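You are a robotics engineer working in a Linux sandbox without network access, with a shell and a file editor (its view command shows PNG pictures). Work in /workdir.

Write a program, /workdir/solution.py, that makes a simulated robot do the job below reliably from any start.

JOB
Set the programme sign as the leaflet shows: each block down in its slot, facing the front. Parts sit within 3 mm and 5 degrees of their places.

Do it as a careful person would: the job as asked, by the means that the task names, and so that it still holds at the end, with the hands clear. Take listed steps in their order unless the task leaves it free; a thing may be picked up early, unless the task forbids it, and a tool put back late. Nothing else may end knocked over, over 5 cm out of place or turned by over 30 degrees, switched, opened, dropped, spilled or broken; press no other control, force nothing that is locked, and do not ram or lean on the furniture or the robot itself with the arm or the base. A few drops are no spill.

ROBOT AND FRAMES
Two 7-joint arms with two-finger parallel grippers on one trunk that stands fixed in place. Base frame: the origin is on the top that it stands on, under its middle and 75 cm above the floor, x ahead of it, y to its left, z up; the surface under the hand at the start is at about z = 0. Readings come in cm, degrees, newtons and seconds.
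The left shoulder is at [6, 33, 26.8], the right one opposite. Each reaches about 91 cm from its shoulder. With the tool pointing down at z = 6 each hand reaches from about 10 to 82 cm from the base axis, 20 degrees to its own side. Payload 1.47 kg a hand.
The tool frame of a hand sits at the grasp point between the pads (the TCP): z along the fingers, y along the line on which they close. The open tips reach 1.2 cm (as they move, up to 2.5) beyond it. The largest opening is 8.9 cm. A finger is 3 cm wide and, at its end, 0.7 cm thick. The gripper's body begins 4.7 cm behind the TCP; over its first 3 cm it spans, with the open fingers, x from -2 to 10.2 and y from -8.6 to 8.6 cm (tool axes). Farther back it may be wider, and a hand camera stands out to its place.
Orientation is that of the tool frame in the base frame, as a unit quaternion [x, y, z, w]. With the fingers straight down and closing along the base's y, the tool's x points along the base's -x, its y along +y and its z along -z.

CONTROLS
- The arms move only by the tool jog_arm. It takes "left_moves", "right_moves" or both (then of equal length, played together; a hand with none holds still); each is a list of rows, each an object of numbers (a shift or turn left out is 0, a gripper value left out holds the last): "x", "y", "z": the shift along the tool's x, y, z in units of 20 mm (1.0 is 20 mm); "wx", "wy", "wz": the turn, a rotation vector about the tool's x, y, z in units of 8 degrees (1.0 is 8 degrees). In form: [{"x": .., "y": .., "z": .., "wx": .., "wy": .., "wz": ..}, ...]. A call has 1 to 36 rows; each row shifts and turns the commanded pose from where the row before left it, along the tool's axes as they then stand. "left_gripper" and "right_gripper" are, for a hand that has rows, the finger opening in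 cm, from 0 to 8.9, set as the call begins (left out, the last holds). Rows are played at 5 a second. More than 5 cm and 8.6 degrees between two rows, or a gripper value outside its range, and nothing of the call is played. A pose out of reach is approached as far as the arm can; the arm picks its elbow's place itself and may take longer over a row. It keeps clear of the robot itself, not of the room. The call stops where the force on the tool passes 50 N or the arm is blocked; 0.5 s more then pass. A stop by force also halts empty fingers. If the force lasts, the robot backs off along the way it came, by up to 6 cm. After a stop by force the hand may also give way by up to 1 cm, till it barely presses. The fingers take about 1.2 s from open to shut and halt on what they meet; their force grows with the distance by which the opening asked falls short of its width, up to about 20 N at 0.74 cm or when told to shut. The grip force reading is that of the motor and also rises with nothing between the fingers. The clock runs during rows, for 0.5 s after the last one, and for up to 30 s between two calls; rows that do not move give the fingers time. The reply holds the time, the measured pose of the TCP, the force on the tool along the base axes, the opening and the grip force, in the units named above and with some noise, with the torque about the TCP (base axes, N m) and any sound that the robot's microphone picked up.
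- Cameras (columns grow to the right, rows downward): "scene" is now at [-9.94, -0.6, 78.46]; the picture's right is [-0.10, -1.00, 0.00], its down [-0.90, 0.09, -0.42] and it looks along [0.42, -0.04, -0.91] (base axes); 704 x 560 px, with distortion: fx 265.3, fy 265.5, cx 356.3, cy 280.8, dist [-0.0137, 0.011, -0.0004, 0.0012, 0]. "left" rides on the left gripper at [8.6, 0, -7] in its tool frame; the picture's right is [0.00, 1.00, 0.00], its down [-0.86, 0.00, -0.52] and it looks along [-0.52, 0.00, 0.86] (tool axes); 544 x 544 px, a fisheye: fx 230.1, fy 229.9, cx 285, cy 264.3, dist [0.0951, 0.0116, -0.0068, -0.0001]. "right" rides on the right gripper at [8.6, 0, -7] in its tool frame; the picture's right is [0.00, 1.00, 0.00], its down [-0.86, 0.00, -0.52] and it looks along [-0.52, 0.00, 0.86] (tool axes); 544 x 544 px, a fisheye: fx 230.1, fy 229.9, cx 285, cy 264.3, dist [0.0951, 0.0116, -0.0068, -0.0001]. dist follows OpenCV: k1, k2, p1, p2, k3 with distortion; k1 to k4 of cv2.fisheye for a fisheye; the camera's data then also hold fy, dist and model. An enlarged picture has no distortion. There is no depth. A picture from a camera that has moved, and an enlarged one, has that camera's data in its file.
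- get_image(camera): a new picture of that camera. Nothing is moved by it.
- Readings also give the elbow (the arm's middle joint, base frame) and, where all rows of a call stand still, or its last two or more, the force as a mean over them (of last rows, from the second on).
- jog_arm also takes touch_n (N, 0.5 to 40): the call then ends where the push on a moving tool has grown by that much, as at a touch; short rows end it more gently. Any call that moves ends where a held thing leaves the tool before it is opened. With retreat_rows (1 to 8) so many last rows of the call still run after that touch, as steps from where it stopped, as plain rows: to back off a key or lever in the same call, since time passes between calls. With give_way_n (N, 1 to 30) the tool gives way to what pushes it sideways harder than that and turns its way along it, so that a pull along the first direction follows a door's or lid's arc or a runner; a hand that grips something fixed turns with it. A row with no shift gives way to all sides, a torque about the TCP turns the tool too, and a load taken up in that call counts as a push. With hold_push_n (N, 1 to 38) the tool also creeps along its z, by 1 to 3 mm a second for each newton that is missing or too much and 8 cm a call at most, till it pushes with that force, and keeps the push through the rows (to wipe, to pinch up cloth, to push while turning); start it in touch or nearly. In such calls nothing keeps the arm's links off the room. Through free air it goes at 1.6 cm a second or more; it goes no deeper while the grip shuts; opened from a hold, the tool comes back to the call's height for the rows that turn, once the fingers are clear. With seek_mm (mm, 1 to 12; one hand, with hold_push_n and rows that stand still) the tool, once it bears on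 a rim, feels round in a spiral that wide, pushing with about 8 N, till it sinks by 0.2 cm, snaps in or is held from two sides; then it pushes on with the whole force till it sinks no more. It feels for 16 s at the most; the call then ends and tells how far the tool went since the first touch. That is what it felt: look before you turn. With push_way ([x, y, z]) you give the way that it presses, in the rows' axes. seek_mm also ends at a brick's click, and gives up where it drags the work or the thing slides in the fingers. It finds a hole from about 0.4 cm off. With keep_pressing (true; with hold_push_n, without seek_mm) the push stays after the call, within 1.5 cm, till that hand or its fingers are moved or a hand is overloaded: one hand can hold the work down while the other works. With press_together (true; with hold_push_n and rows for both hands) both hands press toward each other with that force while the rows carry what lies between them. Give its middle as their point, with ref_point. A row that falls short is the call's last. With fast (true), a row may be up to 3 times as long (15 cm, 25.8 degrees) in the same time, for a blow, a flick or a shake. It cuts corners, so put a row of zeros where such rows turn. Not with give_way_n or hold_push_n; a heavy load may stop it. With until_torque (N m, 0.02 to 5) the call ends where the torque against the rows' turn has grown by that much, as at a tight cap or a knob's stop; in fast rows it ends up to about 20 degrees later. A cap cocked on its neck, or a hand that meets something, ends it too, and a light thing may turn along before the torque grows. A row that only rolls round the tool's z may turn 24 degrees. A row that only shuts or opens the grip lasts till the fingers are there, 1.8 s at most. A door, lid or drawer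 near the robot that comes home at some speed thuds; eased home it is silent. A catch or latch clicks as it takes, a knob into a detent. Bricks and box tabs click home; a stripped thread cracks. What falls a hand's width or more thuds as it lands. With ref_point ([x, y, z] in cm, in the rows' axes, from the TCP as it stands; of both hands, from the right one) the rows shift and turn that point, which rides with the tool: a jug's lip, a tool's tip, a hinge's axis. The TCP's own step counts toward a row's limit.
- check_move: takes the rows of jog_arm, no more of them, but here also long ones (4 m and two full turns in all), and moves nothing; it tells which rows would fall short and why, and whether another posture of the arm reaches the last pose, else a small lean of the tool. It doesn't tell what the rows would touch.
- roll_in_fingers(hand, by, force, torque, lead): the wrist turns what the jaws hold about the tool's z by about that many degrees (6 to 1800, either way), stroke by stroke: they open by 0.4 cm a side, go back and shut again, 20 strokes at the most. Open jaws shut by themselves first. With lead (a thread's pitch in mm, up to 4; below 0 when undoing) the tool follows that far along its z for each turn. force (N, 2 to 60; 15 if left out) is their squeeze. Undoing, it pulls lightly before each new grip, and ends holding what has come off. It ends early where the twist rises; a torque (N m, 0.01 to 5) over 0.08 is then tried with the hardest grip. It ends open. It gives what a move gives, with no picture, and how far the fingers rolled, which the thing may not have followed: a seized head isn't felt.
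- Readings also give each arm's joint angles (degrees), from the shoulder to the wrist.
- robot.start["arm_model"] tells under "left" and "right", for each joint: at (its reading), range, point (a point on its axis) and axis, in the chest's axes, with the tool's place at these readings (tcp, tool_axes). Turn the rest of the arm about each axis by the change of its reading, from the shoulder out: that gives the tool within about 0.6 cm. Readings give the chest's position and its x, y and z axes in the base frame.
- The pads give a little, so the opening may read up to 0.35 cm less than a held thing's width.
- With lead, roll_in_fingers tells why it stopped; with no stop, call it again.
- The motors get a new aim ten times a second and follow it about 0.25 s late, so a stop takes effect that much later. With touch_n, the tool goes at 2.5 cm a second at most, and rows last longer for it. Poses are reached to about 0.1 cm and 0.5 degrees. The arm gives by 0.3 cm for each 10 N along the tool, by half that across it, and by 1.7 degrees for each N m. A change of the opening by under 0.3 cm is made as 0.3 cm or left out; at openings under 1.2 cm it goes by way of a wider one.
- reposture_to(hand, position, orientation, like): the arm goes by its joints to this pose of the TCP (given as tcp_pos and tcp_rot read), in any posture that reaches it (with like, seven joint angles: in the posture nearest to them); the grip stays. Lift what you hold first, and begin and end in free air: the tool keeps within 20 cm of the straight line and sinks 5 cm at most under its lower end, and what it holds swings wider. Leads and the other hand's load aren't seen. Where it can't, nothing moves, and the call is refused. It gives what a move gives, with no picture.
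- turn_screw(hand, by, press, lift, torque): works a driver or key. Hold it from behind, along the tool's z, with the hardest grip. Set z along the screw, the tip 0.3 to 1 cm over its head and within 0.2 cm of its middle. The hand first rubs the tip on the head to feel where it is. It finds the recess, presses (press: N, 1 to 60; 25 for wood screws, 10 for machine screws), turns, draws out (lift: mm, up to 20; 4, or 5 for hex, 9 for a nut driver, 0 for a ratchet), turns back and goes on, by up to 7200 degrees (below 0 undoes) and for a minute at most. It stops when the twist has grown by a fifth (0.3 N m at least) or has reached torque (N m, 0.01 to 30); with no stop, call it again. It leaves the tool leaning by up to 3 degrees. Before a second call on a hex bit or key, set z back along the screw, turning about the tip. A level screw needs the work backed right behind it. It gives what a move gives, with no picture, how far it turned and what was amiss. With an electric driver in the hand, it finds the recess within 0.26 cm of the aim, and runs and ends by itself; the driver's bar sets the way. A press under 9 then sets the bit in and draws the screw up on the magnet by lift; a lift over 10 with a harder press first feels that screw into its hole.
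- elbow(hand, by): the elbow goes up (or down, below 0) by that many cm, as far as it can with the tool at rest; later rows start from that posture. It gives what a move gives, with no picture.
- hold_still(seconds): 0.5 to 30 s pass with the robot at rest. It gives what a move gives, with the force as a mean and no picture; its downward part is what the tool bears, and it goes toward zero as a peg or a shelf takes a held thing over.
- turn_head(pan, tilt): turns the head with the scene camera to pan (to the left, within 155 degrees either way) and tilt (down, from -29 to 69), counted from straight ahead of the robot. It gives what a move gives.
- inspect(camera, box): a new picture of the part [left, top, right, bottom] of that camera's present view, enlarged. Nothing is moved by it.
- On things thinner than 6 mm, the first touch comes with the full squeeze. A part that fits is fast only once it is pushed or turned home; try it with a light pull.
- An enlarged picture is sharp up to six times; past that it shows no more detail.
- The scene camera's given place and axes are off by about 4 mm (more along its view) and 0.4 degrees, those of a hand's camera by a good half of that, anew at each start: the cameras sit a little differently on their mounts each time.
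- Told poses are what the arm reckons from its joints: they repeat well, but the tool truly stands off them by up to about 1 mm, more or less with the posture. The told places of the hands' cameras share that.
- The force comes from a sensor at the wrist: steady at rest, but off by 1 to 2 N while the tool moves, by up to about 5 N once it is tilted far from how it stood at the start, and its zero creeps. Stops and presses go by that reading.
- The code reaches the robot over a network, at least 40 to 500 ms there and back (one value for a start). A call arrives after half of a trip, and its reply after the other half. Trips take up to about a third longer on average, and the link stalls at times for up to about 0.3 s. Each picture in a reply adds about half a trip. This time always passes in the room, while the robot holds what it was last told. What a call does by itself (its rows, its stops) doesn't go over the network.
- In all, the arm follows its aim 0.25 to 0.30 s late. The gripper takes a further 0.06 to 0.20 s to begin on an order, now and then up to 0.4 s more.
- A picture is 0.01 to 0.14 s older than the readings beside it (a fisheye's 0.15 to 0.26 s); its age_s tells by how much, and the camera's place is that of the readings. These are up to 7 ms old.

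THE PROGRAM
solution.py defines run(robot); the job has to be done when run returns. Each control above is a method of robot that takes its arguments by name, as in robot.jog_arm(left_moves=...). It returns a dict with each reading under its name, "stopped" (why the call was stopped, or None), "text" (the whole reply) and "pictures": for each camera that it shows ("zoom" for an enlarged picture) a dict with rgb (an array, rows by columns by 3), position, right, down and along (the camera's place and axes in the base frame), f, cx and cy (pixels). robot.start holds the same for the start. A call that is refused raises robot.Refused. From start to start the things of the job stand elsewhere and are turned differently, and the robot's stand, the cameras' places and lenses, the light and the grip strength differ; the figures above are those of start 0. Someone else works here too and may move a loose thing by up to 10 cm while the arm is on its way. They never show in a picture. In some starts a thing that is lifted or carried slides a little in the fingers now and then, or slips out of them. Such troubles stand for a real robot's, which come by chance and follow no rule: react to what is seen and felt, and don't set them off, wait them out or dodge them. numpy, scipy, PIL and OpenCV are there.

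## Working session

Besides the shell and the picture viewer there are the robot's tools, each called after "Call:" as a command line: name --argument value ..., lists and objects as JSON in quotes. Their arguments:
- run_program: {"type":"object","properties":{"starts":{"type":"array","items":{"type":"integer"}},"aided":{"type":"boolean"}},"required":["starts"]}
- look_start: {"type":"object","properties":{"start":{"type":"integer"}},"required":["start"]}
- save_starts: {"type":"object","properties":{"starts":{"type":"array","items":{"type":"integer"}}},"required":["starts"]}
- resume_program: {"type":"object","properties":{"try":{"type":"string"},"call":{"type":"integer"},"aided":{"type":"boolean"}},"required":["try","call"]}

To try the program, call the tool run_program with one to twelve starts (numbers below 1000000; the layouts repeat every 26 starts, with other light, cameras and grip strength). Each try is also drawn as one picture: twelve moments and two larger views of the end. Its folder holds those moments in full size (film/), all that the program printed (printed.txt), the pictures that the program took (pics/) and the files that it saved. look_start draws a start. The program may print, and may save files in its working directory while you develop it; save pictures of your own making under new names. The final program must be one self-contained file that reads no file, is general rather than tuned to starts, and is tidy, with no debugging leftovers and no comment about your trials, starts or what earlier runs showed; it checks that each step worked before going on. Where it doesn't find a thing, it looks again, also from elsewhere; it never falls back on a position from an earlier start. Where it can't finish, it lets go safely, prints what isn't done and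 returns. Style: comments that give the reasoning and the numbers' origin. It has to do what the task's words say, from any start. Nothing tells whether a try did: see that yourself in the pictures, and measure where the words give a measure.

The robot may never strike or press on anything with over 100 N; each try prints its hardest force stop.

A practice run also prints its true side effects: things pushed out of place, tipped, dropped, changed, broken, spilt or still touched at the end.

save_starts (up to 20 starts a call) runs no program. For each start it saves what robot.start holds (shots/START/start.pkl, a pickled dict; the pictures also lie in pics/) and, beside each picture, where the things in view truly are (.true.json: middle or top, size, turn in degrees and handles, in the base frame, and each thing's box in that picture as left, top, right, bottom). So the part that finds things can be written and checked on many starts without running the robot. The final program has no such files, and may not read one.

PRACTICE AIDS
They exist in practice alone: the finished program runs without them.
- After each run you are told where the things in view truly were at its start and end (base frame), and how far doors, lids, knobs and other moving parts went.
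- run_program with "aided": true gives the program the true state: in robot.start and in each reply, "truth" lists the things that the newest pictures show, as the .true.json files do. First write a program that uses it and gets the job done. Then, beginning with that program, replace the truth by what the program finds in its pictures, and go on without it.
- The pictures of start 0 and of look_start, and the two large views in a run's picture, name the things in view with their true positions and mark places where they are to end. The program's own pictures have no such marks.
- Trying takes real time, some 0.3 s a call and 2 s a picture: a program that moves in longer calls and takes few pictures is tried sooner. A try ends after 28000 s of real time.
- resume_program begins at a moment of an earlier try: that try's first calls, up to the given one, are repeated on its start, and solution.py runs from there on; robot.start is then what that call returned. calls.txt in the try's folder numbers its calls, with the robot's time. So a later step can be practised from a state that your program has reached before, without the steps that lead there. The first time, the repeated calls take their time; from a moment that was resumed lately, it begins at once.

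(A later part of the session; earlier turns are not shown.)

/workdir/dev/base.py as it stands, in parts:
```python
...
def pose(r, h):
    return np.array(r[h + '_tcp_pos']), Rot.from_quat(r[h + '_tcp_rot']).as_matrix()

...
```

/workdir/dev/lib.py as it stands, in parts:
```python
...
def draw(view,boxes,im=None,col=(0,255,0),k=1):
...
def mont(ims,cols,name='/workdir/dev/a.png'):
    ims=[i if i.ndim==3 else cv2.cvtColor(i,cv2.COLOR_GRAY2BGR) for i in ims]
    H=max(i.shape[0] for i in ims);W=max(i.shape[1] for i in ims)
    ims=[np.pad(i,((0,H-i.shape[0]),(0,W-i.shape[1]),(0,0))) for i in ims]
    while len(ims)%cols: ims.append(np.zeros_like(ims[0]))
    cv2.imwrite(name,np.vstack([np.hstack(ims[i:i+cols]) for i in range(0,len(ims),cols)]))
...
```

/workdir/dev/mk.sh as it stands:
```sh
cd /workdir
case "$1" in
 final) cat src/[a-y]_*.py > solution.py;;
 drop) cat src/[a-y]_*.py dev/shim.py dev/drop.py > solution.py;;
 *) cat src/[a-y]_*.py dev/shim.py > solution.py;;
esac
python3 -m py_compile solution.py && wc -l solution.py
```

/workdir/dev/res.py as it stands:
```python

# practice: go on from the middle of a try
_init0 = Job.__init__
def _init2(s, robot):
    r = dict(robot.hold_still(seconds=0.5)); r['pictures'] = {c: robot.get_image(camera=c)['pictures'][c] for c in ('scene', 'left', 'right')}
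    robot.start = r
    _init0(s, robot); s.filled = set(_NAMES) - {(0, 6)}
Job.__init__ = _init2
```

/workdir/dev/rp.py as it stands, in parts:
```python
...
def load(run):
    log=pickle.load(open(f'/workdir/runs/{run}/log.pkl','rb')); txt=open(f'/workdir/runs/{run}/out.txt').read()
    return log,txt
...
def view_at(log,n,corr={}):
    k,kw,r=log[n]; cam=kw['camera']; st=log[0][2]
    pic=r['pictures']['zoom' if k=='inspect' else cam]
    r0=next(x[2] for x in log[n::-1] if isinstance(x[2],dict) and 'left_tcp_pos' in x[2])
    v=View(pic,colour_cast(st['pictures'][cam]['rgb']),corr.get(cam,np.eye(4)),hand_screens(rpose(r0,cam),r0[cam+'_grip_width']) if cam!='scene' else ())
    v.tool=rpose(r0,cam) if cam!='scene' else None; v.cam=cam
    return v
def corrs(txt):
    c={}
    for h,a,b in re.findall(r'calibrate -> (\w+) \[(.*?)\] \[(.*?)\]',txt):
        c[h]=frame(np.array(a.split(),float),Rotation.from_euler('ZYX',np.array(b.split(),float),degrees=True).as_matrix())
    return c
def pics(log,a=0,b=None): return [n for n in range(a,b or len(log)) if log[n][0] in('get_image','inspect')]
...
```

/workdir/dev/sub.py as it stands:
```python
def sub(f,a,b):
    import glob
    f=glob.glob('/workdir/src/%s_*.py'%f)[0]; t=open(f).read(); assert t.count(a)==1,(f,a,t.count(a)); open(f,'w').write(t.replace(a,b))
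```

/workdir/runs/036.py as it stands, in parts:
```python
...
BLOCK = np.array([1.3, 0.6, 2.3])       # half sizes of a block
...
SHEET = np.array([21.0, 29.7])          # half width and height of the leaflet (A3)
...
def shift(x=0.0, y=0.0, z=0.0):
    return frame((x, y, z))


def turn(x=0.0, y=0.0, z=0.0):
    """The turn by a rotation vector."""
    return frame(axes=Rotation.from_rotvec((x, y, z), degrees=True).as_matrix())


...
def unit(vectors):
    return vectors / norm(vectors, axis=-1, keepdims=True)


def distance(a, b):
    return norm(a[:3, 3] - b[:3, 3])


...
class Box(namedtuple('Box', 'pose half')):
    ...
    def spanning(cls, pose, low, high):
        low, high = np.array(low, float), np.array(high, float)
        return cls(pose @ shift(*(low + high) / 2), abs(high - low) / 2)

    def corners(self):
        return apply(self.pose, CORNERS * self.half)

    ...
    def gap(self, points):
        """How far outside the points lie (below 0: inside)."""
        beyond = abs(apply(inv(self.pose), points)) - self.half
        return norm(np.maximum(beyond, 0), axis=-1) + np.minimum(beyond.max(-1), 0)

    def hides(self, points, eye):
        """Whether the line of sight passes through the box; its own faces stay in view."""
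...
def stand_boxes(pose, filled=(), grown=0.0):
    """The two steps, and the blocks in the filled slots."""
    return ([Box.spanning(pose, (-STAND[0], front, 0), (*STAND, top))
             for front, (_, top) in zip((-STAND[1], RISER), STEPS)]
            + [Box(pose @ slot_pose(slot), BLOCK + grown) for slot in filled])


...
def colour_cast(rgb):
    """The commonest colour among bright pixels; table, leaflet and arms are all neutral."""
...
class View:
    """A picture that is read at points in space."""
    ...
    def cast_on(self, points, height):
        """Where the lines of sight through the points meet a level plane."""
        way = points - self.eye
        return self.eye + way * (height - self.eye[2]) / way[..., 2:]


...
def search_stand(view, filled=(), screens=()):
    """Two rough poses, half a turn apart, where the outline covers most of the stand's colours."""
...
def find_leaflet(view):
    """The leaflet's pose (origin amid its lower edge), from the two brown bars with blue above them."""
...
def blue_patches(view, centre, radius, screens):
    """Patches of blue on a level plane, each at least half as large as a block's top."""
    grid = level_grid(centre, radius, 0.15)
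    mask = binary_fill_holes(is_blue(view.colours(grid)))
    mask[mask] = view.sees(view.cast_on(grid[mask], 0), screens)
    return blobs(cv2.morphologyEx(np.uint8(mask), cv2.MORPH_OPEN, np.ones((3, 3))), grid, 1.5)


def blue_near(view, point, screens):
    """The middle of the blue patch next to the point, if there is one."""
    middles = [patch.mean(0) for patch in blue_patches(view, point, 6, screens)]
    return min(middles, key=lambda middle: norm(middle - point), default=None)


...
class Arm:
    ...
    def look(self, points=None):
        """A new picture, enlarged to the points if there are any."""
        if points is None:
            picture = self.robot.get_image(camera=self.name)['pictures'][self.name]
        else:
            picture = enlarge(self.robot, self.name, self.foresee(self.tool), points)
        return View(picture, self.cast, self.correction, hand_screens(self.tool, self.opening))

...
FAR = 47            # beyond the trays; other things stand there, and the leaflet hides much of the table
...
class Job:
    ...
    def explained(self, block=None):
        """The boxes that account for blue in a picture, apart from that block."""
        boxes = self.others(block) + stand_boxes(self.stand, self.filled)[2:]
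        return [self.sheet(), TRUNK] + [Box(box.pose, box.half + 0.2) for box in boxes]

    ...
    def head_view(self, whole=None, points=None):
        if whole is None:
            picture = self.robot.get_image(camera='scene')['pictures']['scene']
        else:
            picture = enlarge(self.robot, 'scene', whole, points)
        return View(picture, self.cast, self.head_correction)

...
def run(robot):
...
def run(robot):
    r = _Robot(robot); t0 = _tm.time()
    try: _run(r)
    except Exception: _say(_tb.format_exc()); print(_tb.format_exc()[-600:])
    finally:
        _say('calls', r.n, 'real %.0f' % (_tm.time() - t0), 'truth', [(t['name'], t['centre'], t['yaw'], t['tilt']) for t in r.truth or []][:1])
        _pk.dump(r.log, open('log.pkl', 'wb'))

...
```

```bash
cd /workdir; sed -n '/DROP/,/NOPLAN\|shove/p' runs/036_start4118/out.txt | head -24 | cut -c1-240; cd dev; export OMP_NUM_THREADS=1; cat > t1.py <<'E'
from rp import *
log,txt=load('036_start4118'); c=corrs(txt)
ns=pics(log,107,128); print([(n,log[n][0],log[n][1]['camera']) for n in ns])
ims=[]
for n in ns:
    v=view_at(log,n,c)
    ims.append(cv2.resize(draw(v,[Box(shift(26.3,-14.3,1.3)@turn(z=76)@turn(y=90),BLOCK)]),(420,400)))
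mont(ims,4)
E
python3 t1.py
```

```text
   DROP left the tool row 14/19 [23.14 -2.19 12.54] in stand frame [-1.41 -2.58 12.54]
!!! SURPRISE practice drop
   stand [24.62 -4.73 -0.01] [-121.6   -0.    -0.1] q0.92
#117 t201 survey -> [24.6  -4.74  0.  ] [-121.6    0.     0. ] filled 2 spots 1218: : L K 0 ? T S ? : 1 1 3 0 9 ? 0 _@[ 26.32 -14.28   1.3 ] [ 27.6  89.9 -48.6]F q0.56 A
#117 t201 examine _@[ 26.32 -14.28   1.3 ] [ 27.6  89.9 -48.6]F q0.56
#120 t211 view_from -> [ 26.32 -14.28   1.3 ] az -14 ('right', '[ 33.22 -10.85  12.4 ] [ -48.8    0.3 -180. ]')
#125 t222 view_from -> [ 26.32 -14.28   1.3 ] az 166 ('right', '[ 29.36 -18.18  12.35] [ 171.5   -0.2 -179.9]')
#127 t222 view_from -> [ 24.2  -11.64   1.3 ] az 76 None
#127 t222 view_from -> [ 24.2  -11.64   1.3 ] az 256 None
#127 t222 examine -> _@[ 26.32 -14.28   1.3 ] [ 27.6  89.9 -48.6]F q0.56 
#127 t222 plan -> (0, 2) _@[ 26.32 -14.28   1.3 ] [ 27.6  89.9 -48.6]F q0.56 None
#127 t222 shove -> False _@[ 26.32 -14.28   1.3 ] [ 27.6  89.9 -48.6]F q0.56
   DROP left the tool row 16/19 [19.69 -3.49 12.55] in stand frame [ 1.56 -4.84 12.55]
!!! SURPRISE practice drop
   stand [24.6  -4.74 -0.  ] [-121.6   -0.     0. ] q0.91
#173 t312 survey -> [24.62 -4.72  0.  ] [-121.8    0.     0. ] filled 3 spots 1200: : L K 0 ? T S ? 3 _@[19.65 -3.32  3.38] [57.4 -0.1 90. ]F q0.79 _@[ 26.31 -14.25   1.3 ] [-12.9  89.9 -88.7]F q0.59 : 1 0 9 ? 0
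#173 t312 examine _@[19.65 -3.32  3.38] [57.4 -0.1 90. ]F q0.79
#177 t324 view_from -> [19.65 -3.32  3.38] az 57 ('right', '[18.74  4.34 14.5 ] [ 22.4   0.  180. ]')
#183 t335 view_from -> [19.54 -3.42  3.38] az 237 ('right', '[ 20.43 -11.13  14.41] [-157.3    0.2 -179.8]')
#185 t335 examine -> _@[19.6  -3.34  3.41] [57.4  0.2 90.5]F q0.97 | true number one block [19.6, -3.3, 3.4] yaw -122.0 tilt 90
#185 t335 examine _@[ 26.31 -14.25   1.3 ] [-12.9  89.9 -88.7]F q0.59
#189 t347 view_from -> [ 26.31 -14.25   1.3 ] az -14 ('right', '[ 33.3  -10.94  12.4 ] [-49.1  -0.  179.9]')
#194 t358 view_from -> [ 26.31 -14.25   1.3 ] az 166 ('right', '[ 29.39 -18.26  12.37] [ 171.1    0.1 -179.8]')
#196 t358 view_from -> [ 24.16 -11.63   1.3 ] az 76 None
[(113, 'get_image', 'scene'), (114, 'inspect', 'scene'), (115, 'inspect', 'scene'), (116, 'inspect', 'scene'), (117, 'inspect', 'scene'), (121, 'get_image', 'right'), (126, 'get_image', 'right'), (127, 'inspect', 'right')]
```

View /workdir/dev/a.png

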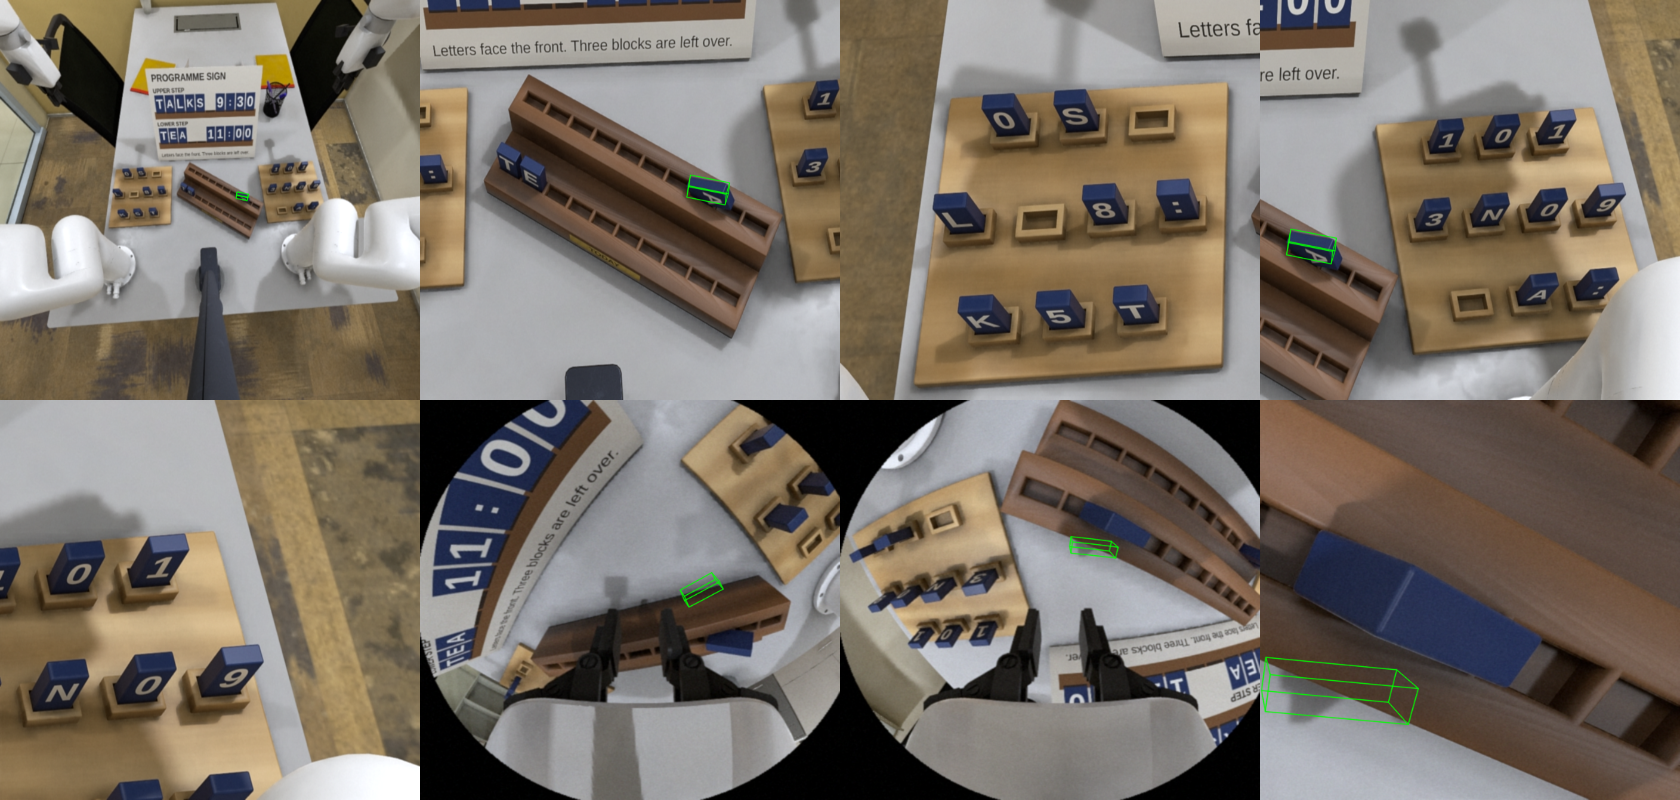

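```bash
cd /workdir; cp -r src src_bak4; cd dev; export OMP_NUM_THREADS=1; ls ../shots | wc -l; cat > t1.py <<'E'
from rp import *
import os
def sharp(rgb):
    g=cv2.GaussianBlur(rgb.astype(np.float32).mean(2),(0,0),0.4); m=np.hypot(cv2.Sobel(g,-1,1,0,ksize=1),cv2.Sobel(g,-1,0,1,ksize=1))/2
    rng=cv2.dilate(g,np.ones((9,9)))-cv2.erode(g,np.ones((9,9))); ok=(rng>0.5*np.percentile(rng,99.5))&(m>=cv2.dilate(m,np.ones((3,3))))
    return np.median((m/rng)[ok])
res={}
for d in sorted(glob.glob('/workdir/runs/*_start*/log.pkl')):
    s=int(d.split('start')[1].split('/')[0])
    if s in res or int(d.split('/')[3][:3])<13: continue
    try: log=pickle.load(open(d,'rb')); res[s]=[sharp(log[0][2]['pictures'][c]['rgb']) for c in ('scene','left','right')]
    except Exception as e: pass
for d in glob.glob('/workdir/shots/*/start.pkl'):
    s=int(d.split('/')[3]); st=pickle.load(open(d,'rb')); res.setdefault(s,[sharp(st['pictures'][c]['rgb']) for c in ('scene','left','right')])
print(len(res)); print(' '.join('%d:%.2f'%(s,v[0]) for s,v in sorted(res.items(),key=lambda x:x[1][0])))
print(np.percentile(list(res.values()),[0,10,50,90,100],axis=0))
E
python3 t1.py
```

```text
26
55
4115:0.33 33:0.34 7:0.34 0:0.34 4015:0.34 11:0.34 9:0.35 17:0.35 4006:0.35 4111:0.35 3:0.35 37:0.35 24:0.35 48:0.35 4023:0.35 4112:0.36 43:0.36 4109:0.36 30:0.36 4018:0.36 4116:0.37 1:0.37 29:0.37 1593:0.37 49:0.37 2:0.37 1119:0.37 6:0.37 18:0.37 12:0.37 4009:0.37 20:0.37 42:0.37 50:0.38 4028:0.38 5:0.38 1672:0.38 19:0.38 4118:0.39 16:0.39 21:0.39 13:0.39 15:0.39 1356:0.39 4108:0.39 8:0.39 23:0.40 40:0.40 4:0.40 4114:0.40 14:0.41 10:0.41 66:0.41 25:0.41 22:0.43
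[[0.33 0.3  0.29]
 [0.35 0.33 0.33]
 [0.37 0.39 0.38]
 [0.4  0.44 0.43]
 [0.43 0.46 0.47]]
```

```bash
cd /workdir/dev; export OMP_NUM_THREADS=1; cat > t2.py <<'E'
from sub import sub
sub('e','''        places = [patch.mean(0) for patch in blue_patches(whole, (22, 0, 3.5), 60, self.explained())]
        places = np.reshape([place for place in places if 3 < place[0] < FAR + 13], (-1, 3))
''','''        places = self.blue_places(whole)
''')
sub('e','''    def blind_spots(self, eye):''','''    def blue_places(self, whole):
        """Where blocks may be. In the whole view their blue can blur away, so each half of the table is enlarged."""
        places = []
        for side in (1, -1):
            half = Box.spanning(np.eye(4), (3, -3 * side, 0), (FAR + 13, 57 * side, 7))
            patches = blue_patches(self.head_view(whole, half.corners()), half.pose[:3, 3], 33, self.explained())
            places += [patch.mean(0) for patch in patches if half.gap(patch.mean(0)) < 0]
        return np.reshape(places, (-1, 3))

    def blind_spots(self, eye):''')
sub('e','''            # One view gives no height: what seems to be inside the stand is in truth on top of it.
            while min(box.gap(block.pose[:3, 3]) for box in stand_boxes(self.stand)) < 0.5:
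                block.pose = shift(*0.3 * unit(view.eye - block.pose[:3, 3])) @ block.pose
                block.pocketed = False
''','''            middle = view.cast_on(points[0], block.pose[2, 3])
            lift = self.out_of_stand(middle, view.eye) - middle
            if lift.any():
                block.pose, block.pocketed = shift(*lift) @ block.pose, False
''')
sub('e','''    def notice(self, view, place, radius):''','''    def out_of_stand(self, point, eye):
        """One view gives no height: what shows where the stand is, or would hide it, is in truth on top of it."""
        while any(box.gap(point) < 0.5 or box.hides(point, eye) for box in stand_boxes(self.stand)):
            point = point + 0.3 * unit(eye - point)
        return point

    def notice(self, view, place, radius):''')
sub('e','''            middle = blue_near(arm.look(), point, self.explained(block))
            if middle is None:
                empty += 1
                continue
            point = middle      # its place may have been some cm off
''','''            whole = arm.look()
            middle = blue_near(whole, point, self.explained(block))
            if middle is None:
                empty += 1
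                continue
            point = self.out_of_stand(middle, whole.eye)    # its place may have been some cm off
''')
E
python3 t2.py; cat > t1.py <<'E'
from rp import *
import warnings; warnings.simplefilter('ignore')
seen=set()
for d in sorted(glob.glob('/workdir/runs/*_start*/log.pkl'))[::-1]:
    s=int(d.split('start')[1].split('/')[0]); run=d.split('/')[3]
    if s in seen or int(run[:3])<18 or run[:3] in('032','033','034','035'): continue
    seen.add(s); log=pickle.load(open(d,'rb'))
    n=next((i for i,l in enumerate(log) if l[0]=='get_image' and l[1]['camera']=='scene'),None)
    if n is None: continue
    pic=log[n][2]['pictures']['scene']; cast=colour_cast(log[0][2]['pictures']['scene']['rgb']); out=[]
    for sg in (0,0.7,1.1):
        p=dict(pic); 
        if sg: p['rgb']=cv2.GaussianBlur(pic['rgb'],(0,0),sg)
        v=View(p,cast)
        try:
            L=find_leaflet(v); S=search_stand(v,(),[Box.spanning(L,(-SHEET[0],-0.2,0),(SHEET[0],0.5,SHEET[1]))])[0]
            if not sg: L0,S0=L,S
            out.append('%.1f/%.1f'%(distance(L,L0),distance(S,S0)))
        except Surprise as e: out.append(str(e))
    print(s,*out,end=' | ')
E
time python3 t1.py
```

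```text
4118 0.0/0.0 0.0/0.0 0.0/0.0 | 4116 0.0/0.0 0.1/0.0 0.0/0.0 | 4115 0.0/0.0 0.1/0.0 0.1/0.1 | 4114 0.0/0.0 0.1/0.0 0.1/0.0 | 4112 0.0/0.0 0.0/0.0 0.1/0.0 | 4111 0.0/0.0 0.1/0.0 0.1/0.0 | 4109 0.0/0.0 0.1/0.0 0.1/0.0 | 4108 0.0/0.0 0.1/0.0 0.1/0.0 | 4028 0.0/0.0 0.0/0.0 0.0/0.0 | 4023 0.0/0.0 0.1/0.0 0.0/0.0 | 4018 0.0/0.0 0.0/0.3 0.0/0.3 | 4015 0.0/0.0 0.1/0.0 0.1/0.2 | 4009 0.0/0.0 0.0/0.2 0.0/0.2 | 4006 0.0/0.0 0.1/0.0 0.1/0.0 | Traceback (most recent call last):
  File "/workdir/dev/t1.py", line 10, in <module>
    pic=log[n][2]['pictures']['scene']; cast=colour_cast(log[0][2]['pictures']['scene']['rgb']); out=[]
                                                         ~~~~~~~~~~~~~~~~~~~~~^^^^^^^^^
KeyError: 'scene'

real	0m8.841s
user	0m8.260s
sys	0m0.613s
```

```bash
cd /workdir; cat dev/mkres.sh; sed -n 98,118p runs/036_start4118/calls.txt | cut -c1-150; sh dev/mkres.sh "{(0, 0), (0, 1)}"; cp solution.py runs/037.py
```

```text
# sh dev/mkres.sh "python set of filled slots"
cd /workdir; cat src/[a-y]_*.py dev/shim.py > solution.py; sed "s/set(_NAMES) - {(0, 6)}/$1/" dev/res.py >> solution.py; python3 -m py_compile solution.py
98 174.2 s reposture_to
99 174.6 s check_move
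100 175.1 s check_move
101 178.4 s jog_arm
102 178.9 s inspect
103 180.8 s jog_arm
104 183.3 s jog_arm
105 184.9 s jog_arm
106 187.3 s jog_arm
107 187.8 s check_move
108 191.6 s jog_arm
109 193.3 s jog_arm
110 195.5 s jog_arm
111 197.5 s jog_arm
112 201.2 s reposture_to
113 201.6 s get_image
114 202.4 s inspect
115 203.4 s inspect
116 204.1 s inspect
117 205.2 s inspect
118 208.5 s reposture_to
```

Call:
resume_program --try "036_start4118" --call 112 --aided true

```text
start 4118: the program ran to its end; ended at 992 s after 458 calls; force stops 0; side effects: none; picture: runs/037_start4118/film.png
truly, at the start (base frame, cm): stepped sign stand middle [24.7, -4.7, 3.4], turned -122.0 degrees; letter t block middle [22.0, 20.4, 3.2], turned -90.0 degrees; letter a block middle [20.4, -35.3, 3.2], turned -89.0 degrees; letter l block middle [29.5, 34.9, 3.2], turned -90.0 degrees; letter k block middle [22.0, 32.0, 3.2], turned -90.0 degrees; letter s block middle [37.0, 26.2, 3.2], turned -90.0 degrees; number nine block middle [28.0, -43.8, 3.2], turned -89.0 degrees; colon block middle [20.5, -41.1, 3.2], turned -89.0 degrees; number three block middle [27.7, -26.4, 3.2], turned -89.0 degrees; number zero block middle [35.3, -35.0, 3.2], turned -89.0 degrees; letter t block middle [37.0, 20.4, 3.2], turned -90.0 degrees; letter e block middle [29.5, 29.1, 3.2], turned -90.0 degrees; letter a block middle [20.2, -29.5, 3.2], turned -89.0 degrees; number one block middle [35.2, -29.2, 3.2], turned -89.0 degrees; number one block middle [35.5, -40.8, 3.2], turned -89.0 degrees; colon block middle [29.5, 17.5, 3.2], turned -90.0 degrees
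truly, at the end (base frame, cm): stepped sign stand middle [24.7, -4.7, 3.4], turned -122.0 degrees; letter t block middle [34.6, 5.3, 7.9], turned -122.0 degrees; letter a block middle [33.0, 2.7, 7.9], turned -121.0 degrees; letter l block middle [31.4, 0.1, 7.9], turned -122.0 degrees; letter k block middle [29.8, -2.5, 7.9], turned -122.0 degrees; letter s block middle [28.2, -5.1, 7.9], turned -122.0 degrees; number nine block middle [25.0, -10.3, 7.9], turned -121.0 degrees; colon block middle [23.4, -12.8, 7.9], turned -121.0 degrees; number three block middle [21.8, -15.5, 7.9], turned -122.0 degrees; number zero block middle [15.1, -15.0, 3.9], turned -121.0 degrees; letter t block middle [29.5, 8.5, 3.9], turned -121.0 degrees; letter e block middle [27.9, 5.8, 3.9], turned -122.0 degrees; letter a block middle [26.3, 3.2, 3.9], turned -122.0 degrees; number one block middle [21.5, -4.5, 3.9], turned -122.0 degrees; number one block middle [19.9, -7.1, 3.9], turned -121.0 degrees; colon block middle [18.3, -9.8, 3.9], turned -122.0 degrees
Looking again: the block slipped out of the fingers
The sign is set.
```

```bash
cd /workdir; export OMP_NUM_THREADS=1; python3 dev/brief.py 037_start4118; grep "survey ->" runs/037_start4118/out.txt | cut -c1-260; echo; for s in 4108 4109 4111 4112 4114 4116; do echo "== $s"; python3 dev/brief.py 036_start$s; done
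```

```text
65 ex A side(23.0,-13.5,7.8)-122~31 q.97 | 70 A lw1.2>SLOT | 
344 SLIP
#54 t281 survey -> [24.63 -4.73  0.  ] [-121.6    0.     0. ] filled 2 spots 1213: : L 0 K S ? T ? _@[ 23.44 -13.08   7.44] [ 27.8  89.9 -48.3]F q0.59 : 1 A 0 3 ? 0 1 9
#54 t281 survey -> [24.63 -4.73  0.  ] [-121.6    0.     0. ] filled 2 spots 1213: : L 0 K S ? T ? _@[ 23.44 -13.08   7.44] [ 27.8  89.9 -48.3]F q0.59 : 1 A 0 3 ? 0 1 9
#352 t810 survey -> [24.61 -4.74  0.  ] [-121.9    0.     0. ] filled 13 spots 1235: 0 ? ? : 3 ? 9
#458 t987 survey -> [24.66 -4.8   0.  ] [-122.    0.    0.] filled 17 spots 1226: ? ? ?

== 4108

128 DROP | 151 ex 1 up(27.9,-2.1,5.2)145 q1 | 155 1 rw1.2>SLOT | 
210 DROP | 232 ex : FU(30.0,7.8,0.7)-58 q1 | 236 : lw2.6>up(11.5,16.5,2.3)-108 | 253 : rw1.2>SLOT | 
259 DROP | 281 ex _ FD(22.0,8.8,0.7)94 q.95 | 285 _ lw2.6>FD(13.5,-16.0,0.6)-177 | 304 _ lw2.6>up(14.0,14.5,2.3)86 | 330 ex : up(14.0,14.5,2.3)86 q.98 | 336 : rw1.2>SLOT | 
366 DROP | 389 ex 0 up(21.2,5.3,2.3)149 q.96 | 393 0 lw1.2>SLOT
== 4109

185 DROP | 207 ex : up(17.9,-2.9,5.1)-102 q.93 | 211 : rw1.2>SLOT | 
241 DROP | 263 ex _ FD(33.8,-20.7,2.1)-97~15 q1 | 271 _ rw2.6>up(12.5,14.5,2.3)76 | 
280 DROP | 300 ex 0 side(12.0,8.6,1.3)82 q.94 | 306 0 rw1.2>up(38.0,-3.0,2.3)75 | 323 0 rw1.2>SLOT | 
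405 DROP | 423 ex _ FD(23.4,-21.0,1.5)-35 q.94 | 429 _ lw2.6>FD(9.0,-13.5,0.6)-179 | 447 _ rw2.6>up(9.5,-15.0,2.3)-134 | 473 ex A DOWN(9.4,-14.9,2.3)44 q.86 | 479 A lw2.6>FD(38.0,-5.0,0.6)81 | 501 A rw2.6>up(11.0,17.0,2.3)86 | 529 A lw1.2>SLOT
== 4111

109 DROP | 
178 DROP | 200 ex 1 FU(41.4,-36.0,0.6)-40 q.80 | 204 1 rw2.6>FU(16.5,-9.0,0.6)79 | 221 1 rw2.6>up(9.5,-14.5,2.3)-80 | 238 1 lw1.2>SLOT | 
267 DROP | 284 ex : side(30.0,-13.1,3.4)-83 q.75 ERR0.8 | 284 NOPLAN : | 288 _ rw1.2>up(17.0,-8.0,2.3)33 | 292 !the fingers did not get down to the b | 310 ex 1 up(27.0,-14.8,3.9)-86 q1 | 322 ex _ FD(30.4,-12.9,4.7)-83~6 q1 ERR0.8 | 322 NOPLAN _ | 326 _ rw1.2>up(11.0,16.0,2.3)78 | 
332 DROP | 355 ex _ FD(14.5,6.4,0.7)-34 q.98 | 363 ex : side(30.1,-13.1,3.4)-83 q.78 ERR0.7 | 367 _ rw2.6>DOWN(13.0,14.5,2.3)30 | 401 ex 1 DOWN(12.9,14.6,2.4)30 q.81 | 401 NOPLAN : | 406 _ rw1.2>up(16.0,-10.5,2.3)38 | 410 !the fingers did not get down to the b | 442 ex 1 DOWN(12.8,14.7,2.3)30 q.86 | 455 ex 1 up(26.8,-11.7,3.9)-85 q1 | 467 ex : side(29.8,-12.9,4.1)-82 q1 | 472 1 lw1.2>side(10.0,-14.5,1.3)19 | 489 1 rw1.2>up(10.5,-11.5,2.3)-166 | 754 1 rw1.2>SLOT | 774 NOPLAN : | 778 _ rw1.2>up(17.0,-3.0,2.3)94 | 790 NOPLAN : | 794 _ rw1.2>up(17.0,-10.5,2.3)136 | 811 : rw4.6>side(18.0,-15.0,1.3)-177 | 836 ex 1 up(17.0,-3.0,2.3)94 q.99 | 848 ex 1 up(16.9,-10.5,2.3)134 q.95 | 852 : rw1.2>SLOT | 878 1 rw1.2>SLOT | 946 ex : up(20.3,-46.9,3.2)-94 q.98
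== 4112

160 DROP | 183 ex 1 up(25.7,-13.3,5.1)-79 q1 | 187 1 rw1.2>SLOT | 
217 DROP | 
261 DROP | 283 ex 0 side(27.4,-18.2,4.1)83 q1 | 287 0 rw1.2>side(10.5,16.5,1.3)-172 | 298 !there is no place to set the block do | 303 !there is no place to set the block do | 323 ex 0 side(27.5,-18.2,4.2)83 q1 | 323 NOPLAN 0 | 327 _ rw1.2>up(10.5,15.5,2.3)146 | 
333 DROP | 350 ex : side(24.9,-4.8,3.5)101 q.97 ERR0.7 | 362 ex 0 side(27.5,-18.2,4.2)83 q.97 | 362 NOPLAN : | 366 _ rw1.2>up(14.5,-13.5,2.3)2 | 378 NOPLAN : | 382 _ rw1.2>up(11.0,17.0,2.3)1 | 398 : rw4.6>side(37.5,8.5,1.3)72 | 423 ex 1 up(14.4,-13.6,2.3)3 q1 | 442 ex 1 up(11.1,17.0,2.3)-1 q.80 | 446 0 lw4.6>side(12.0,-18.0,1.3)-24 | 464 : lw1.2>up(9.5,-11.5,2.3)-165 | 480 0 lw1.2>up(10.0,-15.5,2.3)-177 | 497 1 rw1.2>SLOT | 544 : rw1.2>SLOT | 568 0 lw1.2>SLOT
== 4114

58 DROP | 81 ex T up(22.0,-11.9,5.2)47 q.90 | 85 T rw1.2>SLOT | 
91 DROP | 113 ex T up(21.2,-14.3,5.1)57 q.90 | 117 T rw1.2>SLOT | 
223 DROP | 245 ex 1 FU(37.0,-24.9,1.9)133~23 q.91 | 249 1 rw2.6>up(36.5,-9.0,2.3)-11 | 
255 DROP | 278 ex 1 FU(40.0,-11.1,0.7)81 q.79 | 282 1 rw4.6>FU(13.0,13.0,0.6)46 | 303 1 rw2.6>up(9.5,13.0,2.3)118 | 320 1 rw1.2>SLOT | 469 A lw1.2>SLOT
== 4116

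138 DROP | 161 ex _ FD(22.4,-4.8,0.6)65 q.98 | 166 _ lw2.6>DOWN(10.5,-14.0,2.3)164 | 198 ex 1 up(10.4,-14.1,2.2)-16 q.83 | 203 1 lw1.2>SLOT | 
258 DROP | 281 ex : FU(30.7,-3.1,3.4)52 q.93 | 281 NOPLAN : | 285 _ rw1.2>up(23.0,-11.0,2.3)-1 | 285 !a block is not where it was | 305 ex : FU(30.6,-3.1,3.4)51 q.89 | 317 ex 1 up(27.9,-2.2,3.9)-39 q.83 | 317 NOPLAN : | 317 shove False | 
327 DROP | 350 ex _ FD(17.3,-5.2,0.6)1 q.97 | 362 ex : FU(30.7,-3.1,3.4)52 q.93 | 366 _ rw2.6>FD(12.5,-12.0,0.6)-57 | 378 NOPLAN : | 383 _ rw1.2>up(38.0,12.5,2.3)39 | 399 : rw2.6>FU(25.0,-11.0,0.6)152 | 
405 DROP | 429 ex : FU(31.2,-13.8,0.6)-18 q.80 | 443 ex 1 up(38.0,12.5,2.4)39 q.88 | 456 ex _ FD(12.4,-12.0,0.6)-57 q.98 | 460 : rw2.6>FU(22.5,-10.5,0.6)-108 | 477 _ lw2.6>up(17.5,-5.0,2.3)132 | 503 ex : up(17.4,-5.1,2.3)133 q.88 | 511 : lw2.6>up(21.0,-9.5,2.3)-68 | 528 1 lw1.2>SLOT | 552 : rw1.2>SLOT
```

```bash
cd /workdir; sed -n '/^#283 /,/^#327 /p' runs/036_start4112/out.txt | cut -c1-250; echo; sed -n '/^#281 /,/^#327 /p' runs/036_start4116/out.txt | cut -c1-250
```

```text
#283 t437 examine -> 0@[ 27.41 -18.2    4.13] [157.  -89.5 106. ]F q1.00 
#287 t452 plan -> (0, 8) 0@[ 27.41 -18.2    4.13] [157.  -89.5 106. ]F q1.00 ('right', 'w1.2', '[ 3.03  0.   -3.07] [  0.  -29.8 180. ]', '[10.5 16.5  1.3] [  7.7 -90.    0. ]', 'tilt 60')
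#291 t460 feel -> err [-0.08 -0.04 -0.07]
#293 t463 pick -> 0@[ 27.4  -18.44   4.13] [163.5 -89.5  99.2]F q1.00 w1.20 
   #294 chk right: row 13, 14, 15 (row 13: joint 1 at its end; short by 5.2 cm and 11.0 degrees; AP)
   #295 chk right: row 6, 7, 8, 9, 10, 11, 12, 13, 14, 15 (row 6: joint 4 at its end; short by 1.6 cm and 4.0 degrees; AP)
   #296 chk right: row 6, 7, 8, 9, 10, 11, 12, 13, 14, 15 (row 6: joint 4 at its end; short by 3.1 cm and 6.0 degrees; no clear posture reaches the last pose from here; it 
   #297 chk right: row 6, 7, 8, 9, 10, 11, 12, 13, 14, 15 (row 6: joint 4 at its end; short by 2.5 cm and 7.0 degrees; AP)
   #298 chk right: row 6, 7, 8, 9, 10, 11, 12, 13, 14, 15 (row 6: joint 4 at its end; short by 1.6 cm and 4.0 degrees; AP)
!!! SURPRISE there is no place to set the block down
   #299 chk right: row 6, 7, 8, 9, 10, 11, 12, 13, 14, 15 (row 6: joint 4 at its end; short by 2.9 cm and 8.0 degrees; AP)
   #300 chk right: row 6, 7, 8, 9, 10, 11, 12, 13, 14, 15 (row 6: joint 4 at its end; short by 2.0 cm and 13.0 degrees; AP)
   #301 chk right: row 6, 7, 8, 9, 10, 11, 12, 13, 14, 15 (row 6: joint 4 at its end; short by 2.6 cm and 7.0 degrees; AP)
   #302 chk right: row 6, 7, 8, 9, 10, 11, 12, 13, 14, 15 (row 6: joint 4 at its end; short by 2.3 cm and 7.0 degrees; AP)
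   #303 chk right: row 6, 7, 8, 9, 10, 11, 12, 13, 14, 15 (row 6: joint 4 at its end; short by 2.9 cm and 7.0 degrees; AP)
!!! SURPRISE there is no place to set the block down
   #304 jog  TOUCH [27.0, -21.42, 7.24] [-2.4, -3.4, 2.4] 1.2 {}
#304 t481 feel -> err [ 4.1   0.06 -2.37]
   stand [24.61 -4.81 -0.01] [-75.6  -0.1   0.1] q1.00
#312 t490 survey -> [24.6  -4.81  0.  ] [-75.6   0.    0. ] filled 6 spots 1327: : K 0 S L ? T ? 9 0 3 ? A 0@[ 27.7  -18.48   3.41] [  23.4  -89.8 -120.8]F q0.95
#312 t490 examine 0@[ 27.7  -18.48   3.41] [  23.4  -89.8 -120.8]F q0.95
#315 t498 view_from -> [ 27.7  -18.48   3.41] az 173 ('right', '[ 21.19 -22.55  14.59] [ 137.8    0.  -179.9]')
#321 t508 view_from -> [ 28.45 -18.49   3.41] az 353 ('right', '[ 35.28 -20.03  14.53] [ -92.4   -0.2 -179.7]')
#323 t508 examine -> 0@[ 27.48 -18.23   4.16] [141.2 -89.3 121.9]F q1.00 
#323 t508 plan -> (0, 8) 0@[ 27.48 -18.23   4.16] [141.2 -89.3 121.9]F q1.00 None
#327 t524 plan -> (0, 7) _@[ 23.82 -12.88   3.9 ] [-75.6   0.    0. ]P q1.00 ('right', 'w1.2', '[ 0.  -0.   2.2] [180.   0.   0.]', '[10.5 15.5  2.3] [145.6   0.    0. ]', 'tilt 0')

#281 t443 examine -> :@[30.67 -3.1   3.43] [-38.3   1.4 -89.9]F q0.93 | true colon block [30.7, -3.1, 3.4] yaw -38.0 tilt 90
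#281 t443 plan -> (0, 7) :@[30.67 -3.1   3.43] [-38.3   1.4 -89.9]F q0.93 None
#285 t455 plan -> (0, 6) _@[27.84 -2.29  3.9 ] [-39.6   0.    0. ]P q1.00 ('right', 'w1.2', '[-0.   0.   3.2] [180.   0.   0.]', '[ 23.  -11.    2.3] [-1.2  0.   0. ]', 'tilt 0')
!!! SURPRISE a block is not where it was
   stand [26.1   2.77 -0.02] [-39.7  -0.1   0.1] q0.93
#294 t462 survey -> [26.08  2.77  0.  ] [-39.6   0.    0. ] filled 4 spots 1535: T L 0 S K ? ? A 0 ? 3 :@[30.48 -3.24  3.53] [-37.3  -0.1 -90. ]F q0.69 _@[28.82 -3.27  3.45] [-163.    90.    70.7]F q0.78 : 0 9
#294 t462 examine :@[30.48 -3.24  3.53] [-37.3  -0.1 -90. ]F q0.69
#297 t470 view_from -> [30.48 -3.24  3.53] az -37 ('right', '[38.26 -2.83 14.72] [-72.   -0.2 179.9]')
#303 t479 view_from -> [31.33 -2.45  3.53] az 143 ('right', '[23.56 -2.78 14.68] [107.6   0.  179.8]')
#305 t479 examine -> :@[30.65 -3.11  3.42] [-38.5   1.4 -89.5]F q0.89 | true colon block [30.7, -3.1, 3.4] yaw -38.0 tilt 90
#305 t479 examine _@[28.82 -3.27  3.45] [-163.    90.    70.7]F q0.78
#309 t487 view_from -> [28.82 -3.27  3.45] az 36 ('right', '[30.72  4.26 14.58] [  1.4  -0.2 179.9]')
#315 t496 view_from -> [26.22 -3.4   3.45] az 216 ('right', '[ 24.4  -11.    14.56] [-178.5   -0.1 -179.8]')
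#317 t496 examine -> 1@[27.86 -2.24  3.89] [-38.9  -0.3   0.5]P q0.83 | true number one block [27.8, -2.2, 3.9] yaw -39.0 tilt 0
#317 t496 plan -> (0, 7) :@[30.65 -3.11  3.42] [-38.5   1.4 -89.5]F q0.89 None
#317 t496 shove -> False :@[30.65 -3.11  3.42] [-38.5   1.4 -89.5]F q0.89
#321 t509 plan -> (0, 7) :@[ 18.46 -34.74   3.2 ] [-92.9   0.1  -0. ]P q0.96 ('right', 'w1.2', '[1.76 0.   3.53] [180.  -44.9   0. ]', 'SLOT', 'tilt 45')
#325 t516 feel -> err [-0.03 -0.   -0.03]
#327 t519 pick -> :@[ 18.75 -34.8    3.2 ] [-95.6   0.1  -0. ]P q0.96 w1.22 | true colon block [18.7, -34.8, 3.2] yaw -95.0 tilt 0
```

```bash
cd /workdir; sh dev/mk.sh drop; cp solution.py runs/038.py; cat dev/drop.py
```

```text
1714 solution.py

# ======================================================== practice drops (development only)
_P_DROP, _MAX_DROPS = 0.3, 4
_drops = []; _mv = Arm.move; _rng = []
def _move(s, poses, *a, **k):
    if not _rng: _rng.append(np.random.default_rng(int(s.robot.start['pictures']['scene']['rgb'].sum())))
    g = _rng[0]; rows = s.rows(poses)
    if s.held is not None and len(poses) > 8 and len(_drops) < _MAX_DROPS and g.random() < _P_DROP:
        n = int(g.integers(2, len(rows))) if g.random() < 0.6 else max(2, len(rows) - int(g.integers(2, 8)))
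        s.jog(rows[:n]); _drops.append(n); s.held = None
        s.jog(rows[n:n + 3], **{s.name + '_gripper': float(s.opening + 0.7)})
        s.set_fingers(0)
        _say('   DROP left the tool row %d/%d' % (n, len(rows)), s.tool[:3, 3], 'in stand frame', apply(inv(_J[0].stand), s.tool[:3, 3]))
        raise Surprise('practice drop')
    return _mv(s, poses, *a, **k)
Arm.move = _move
```

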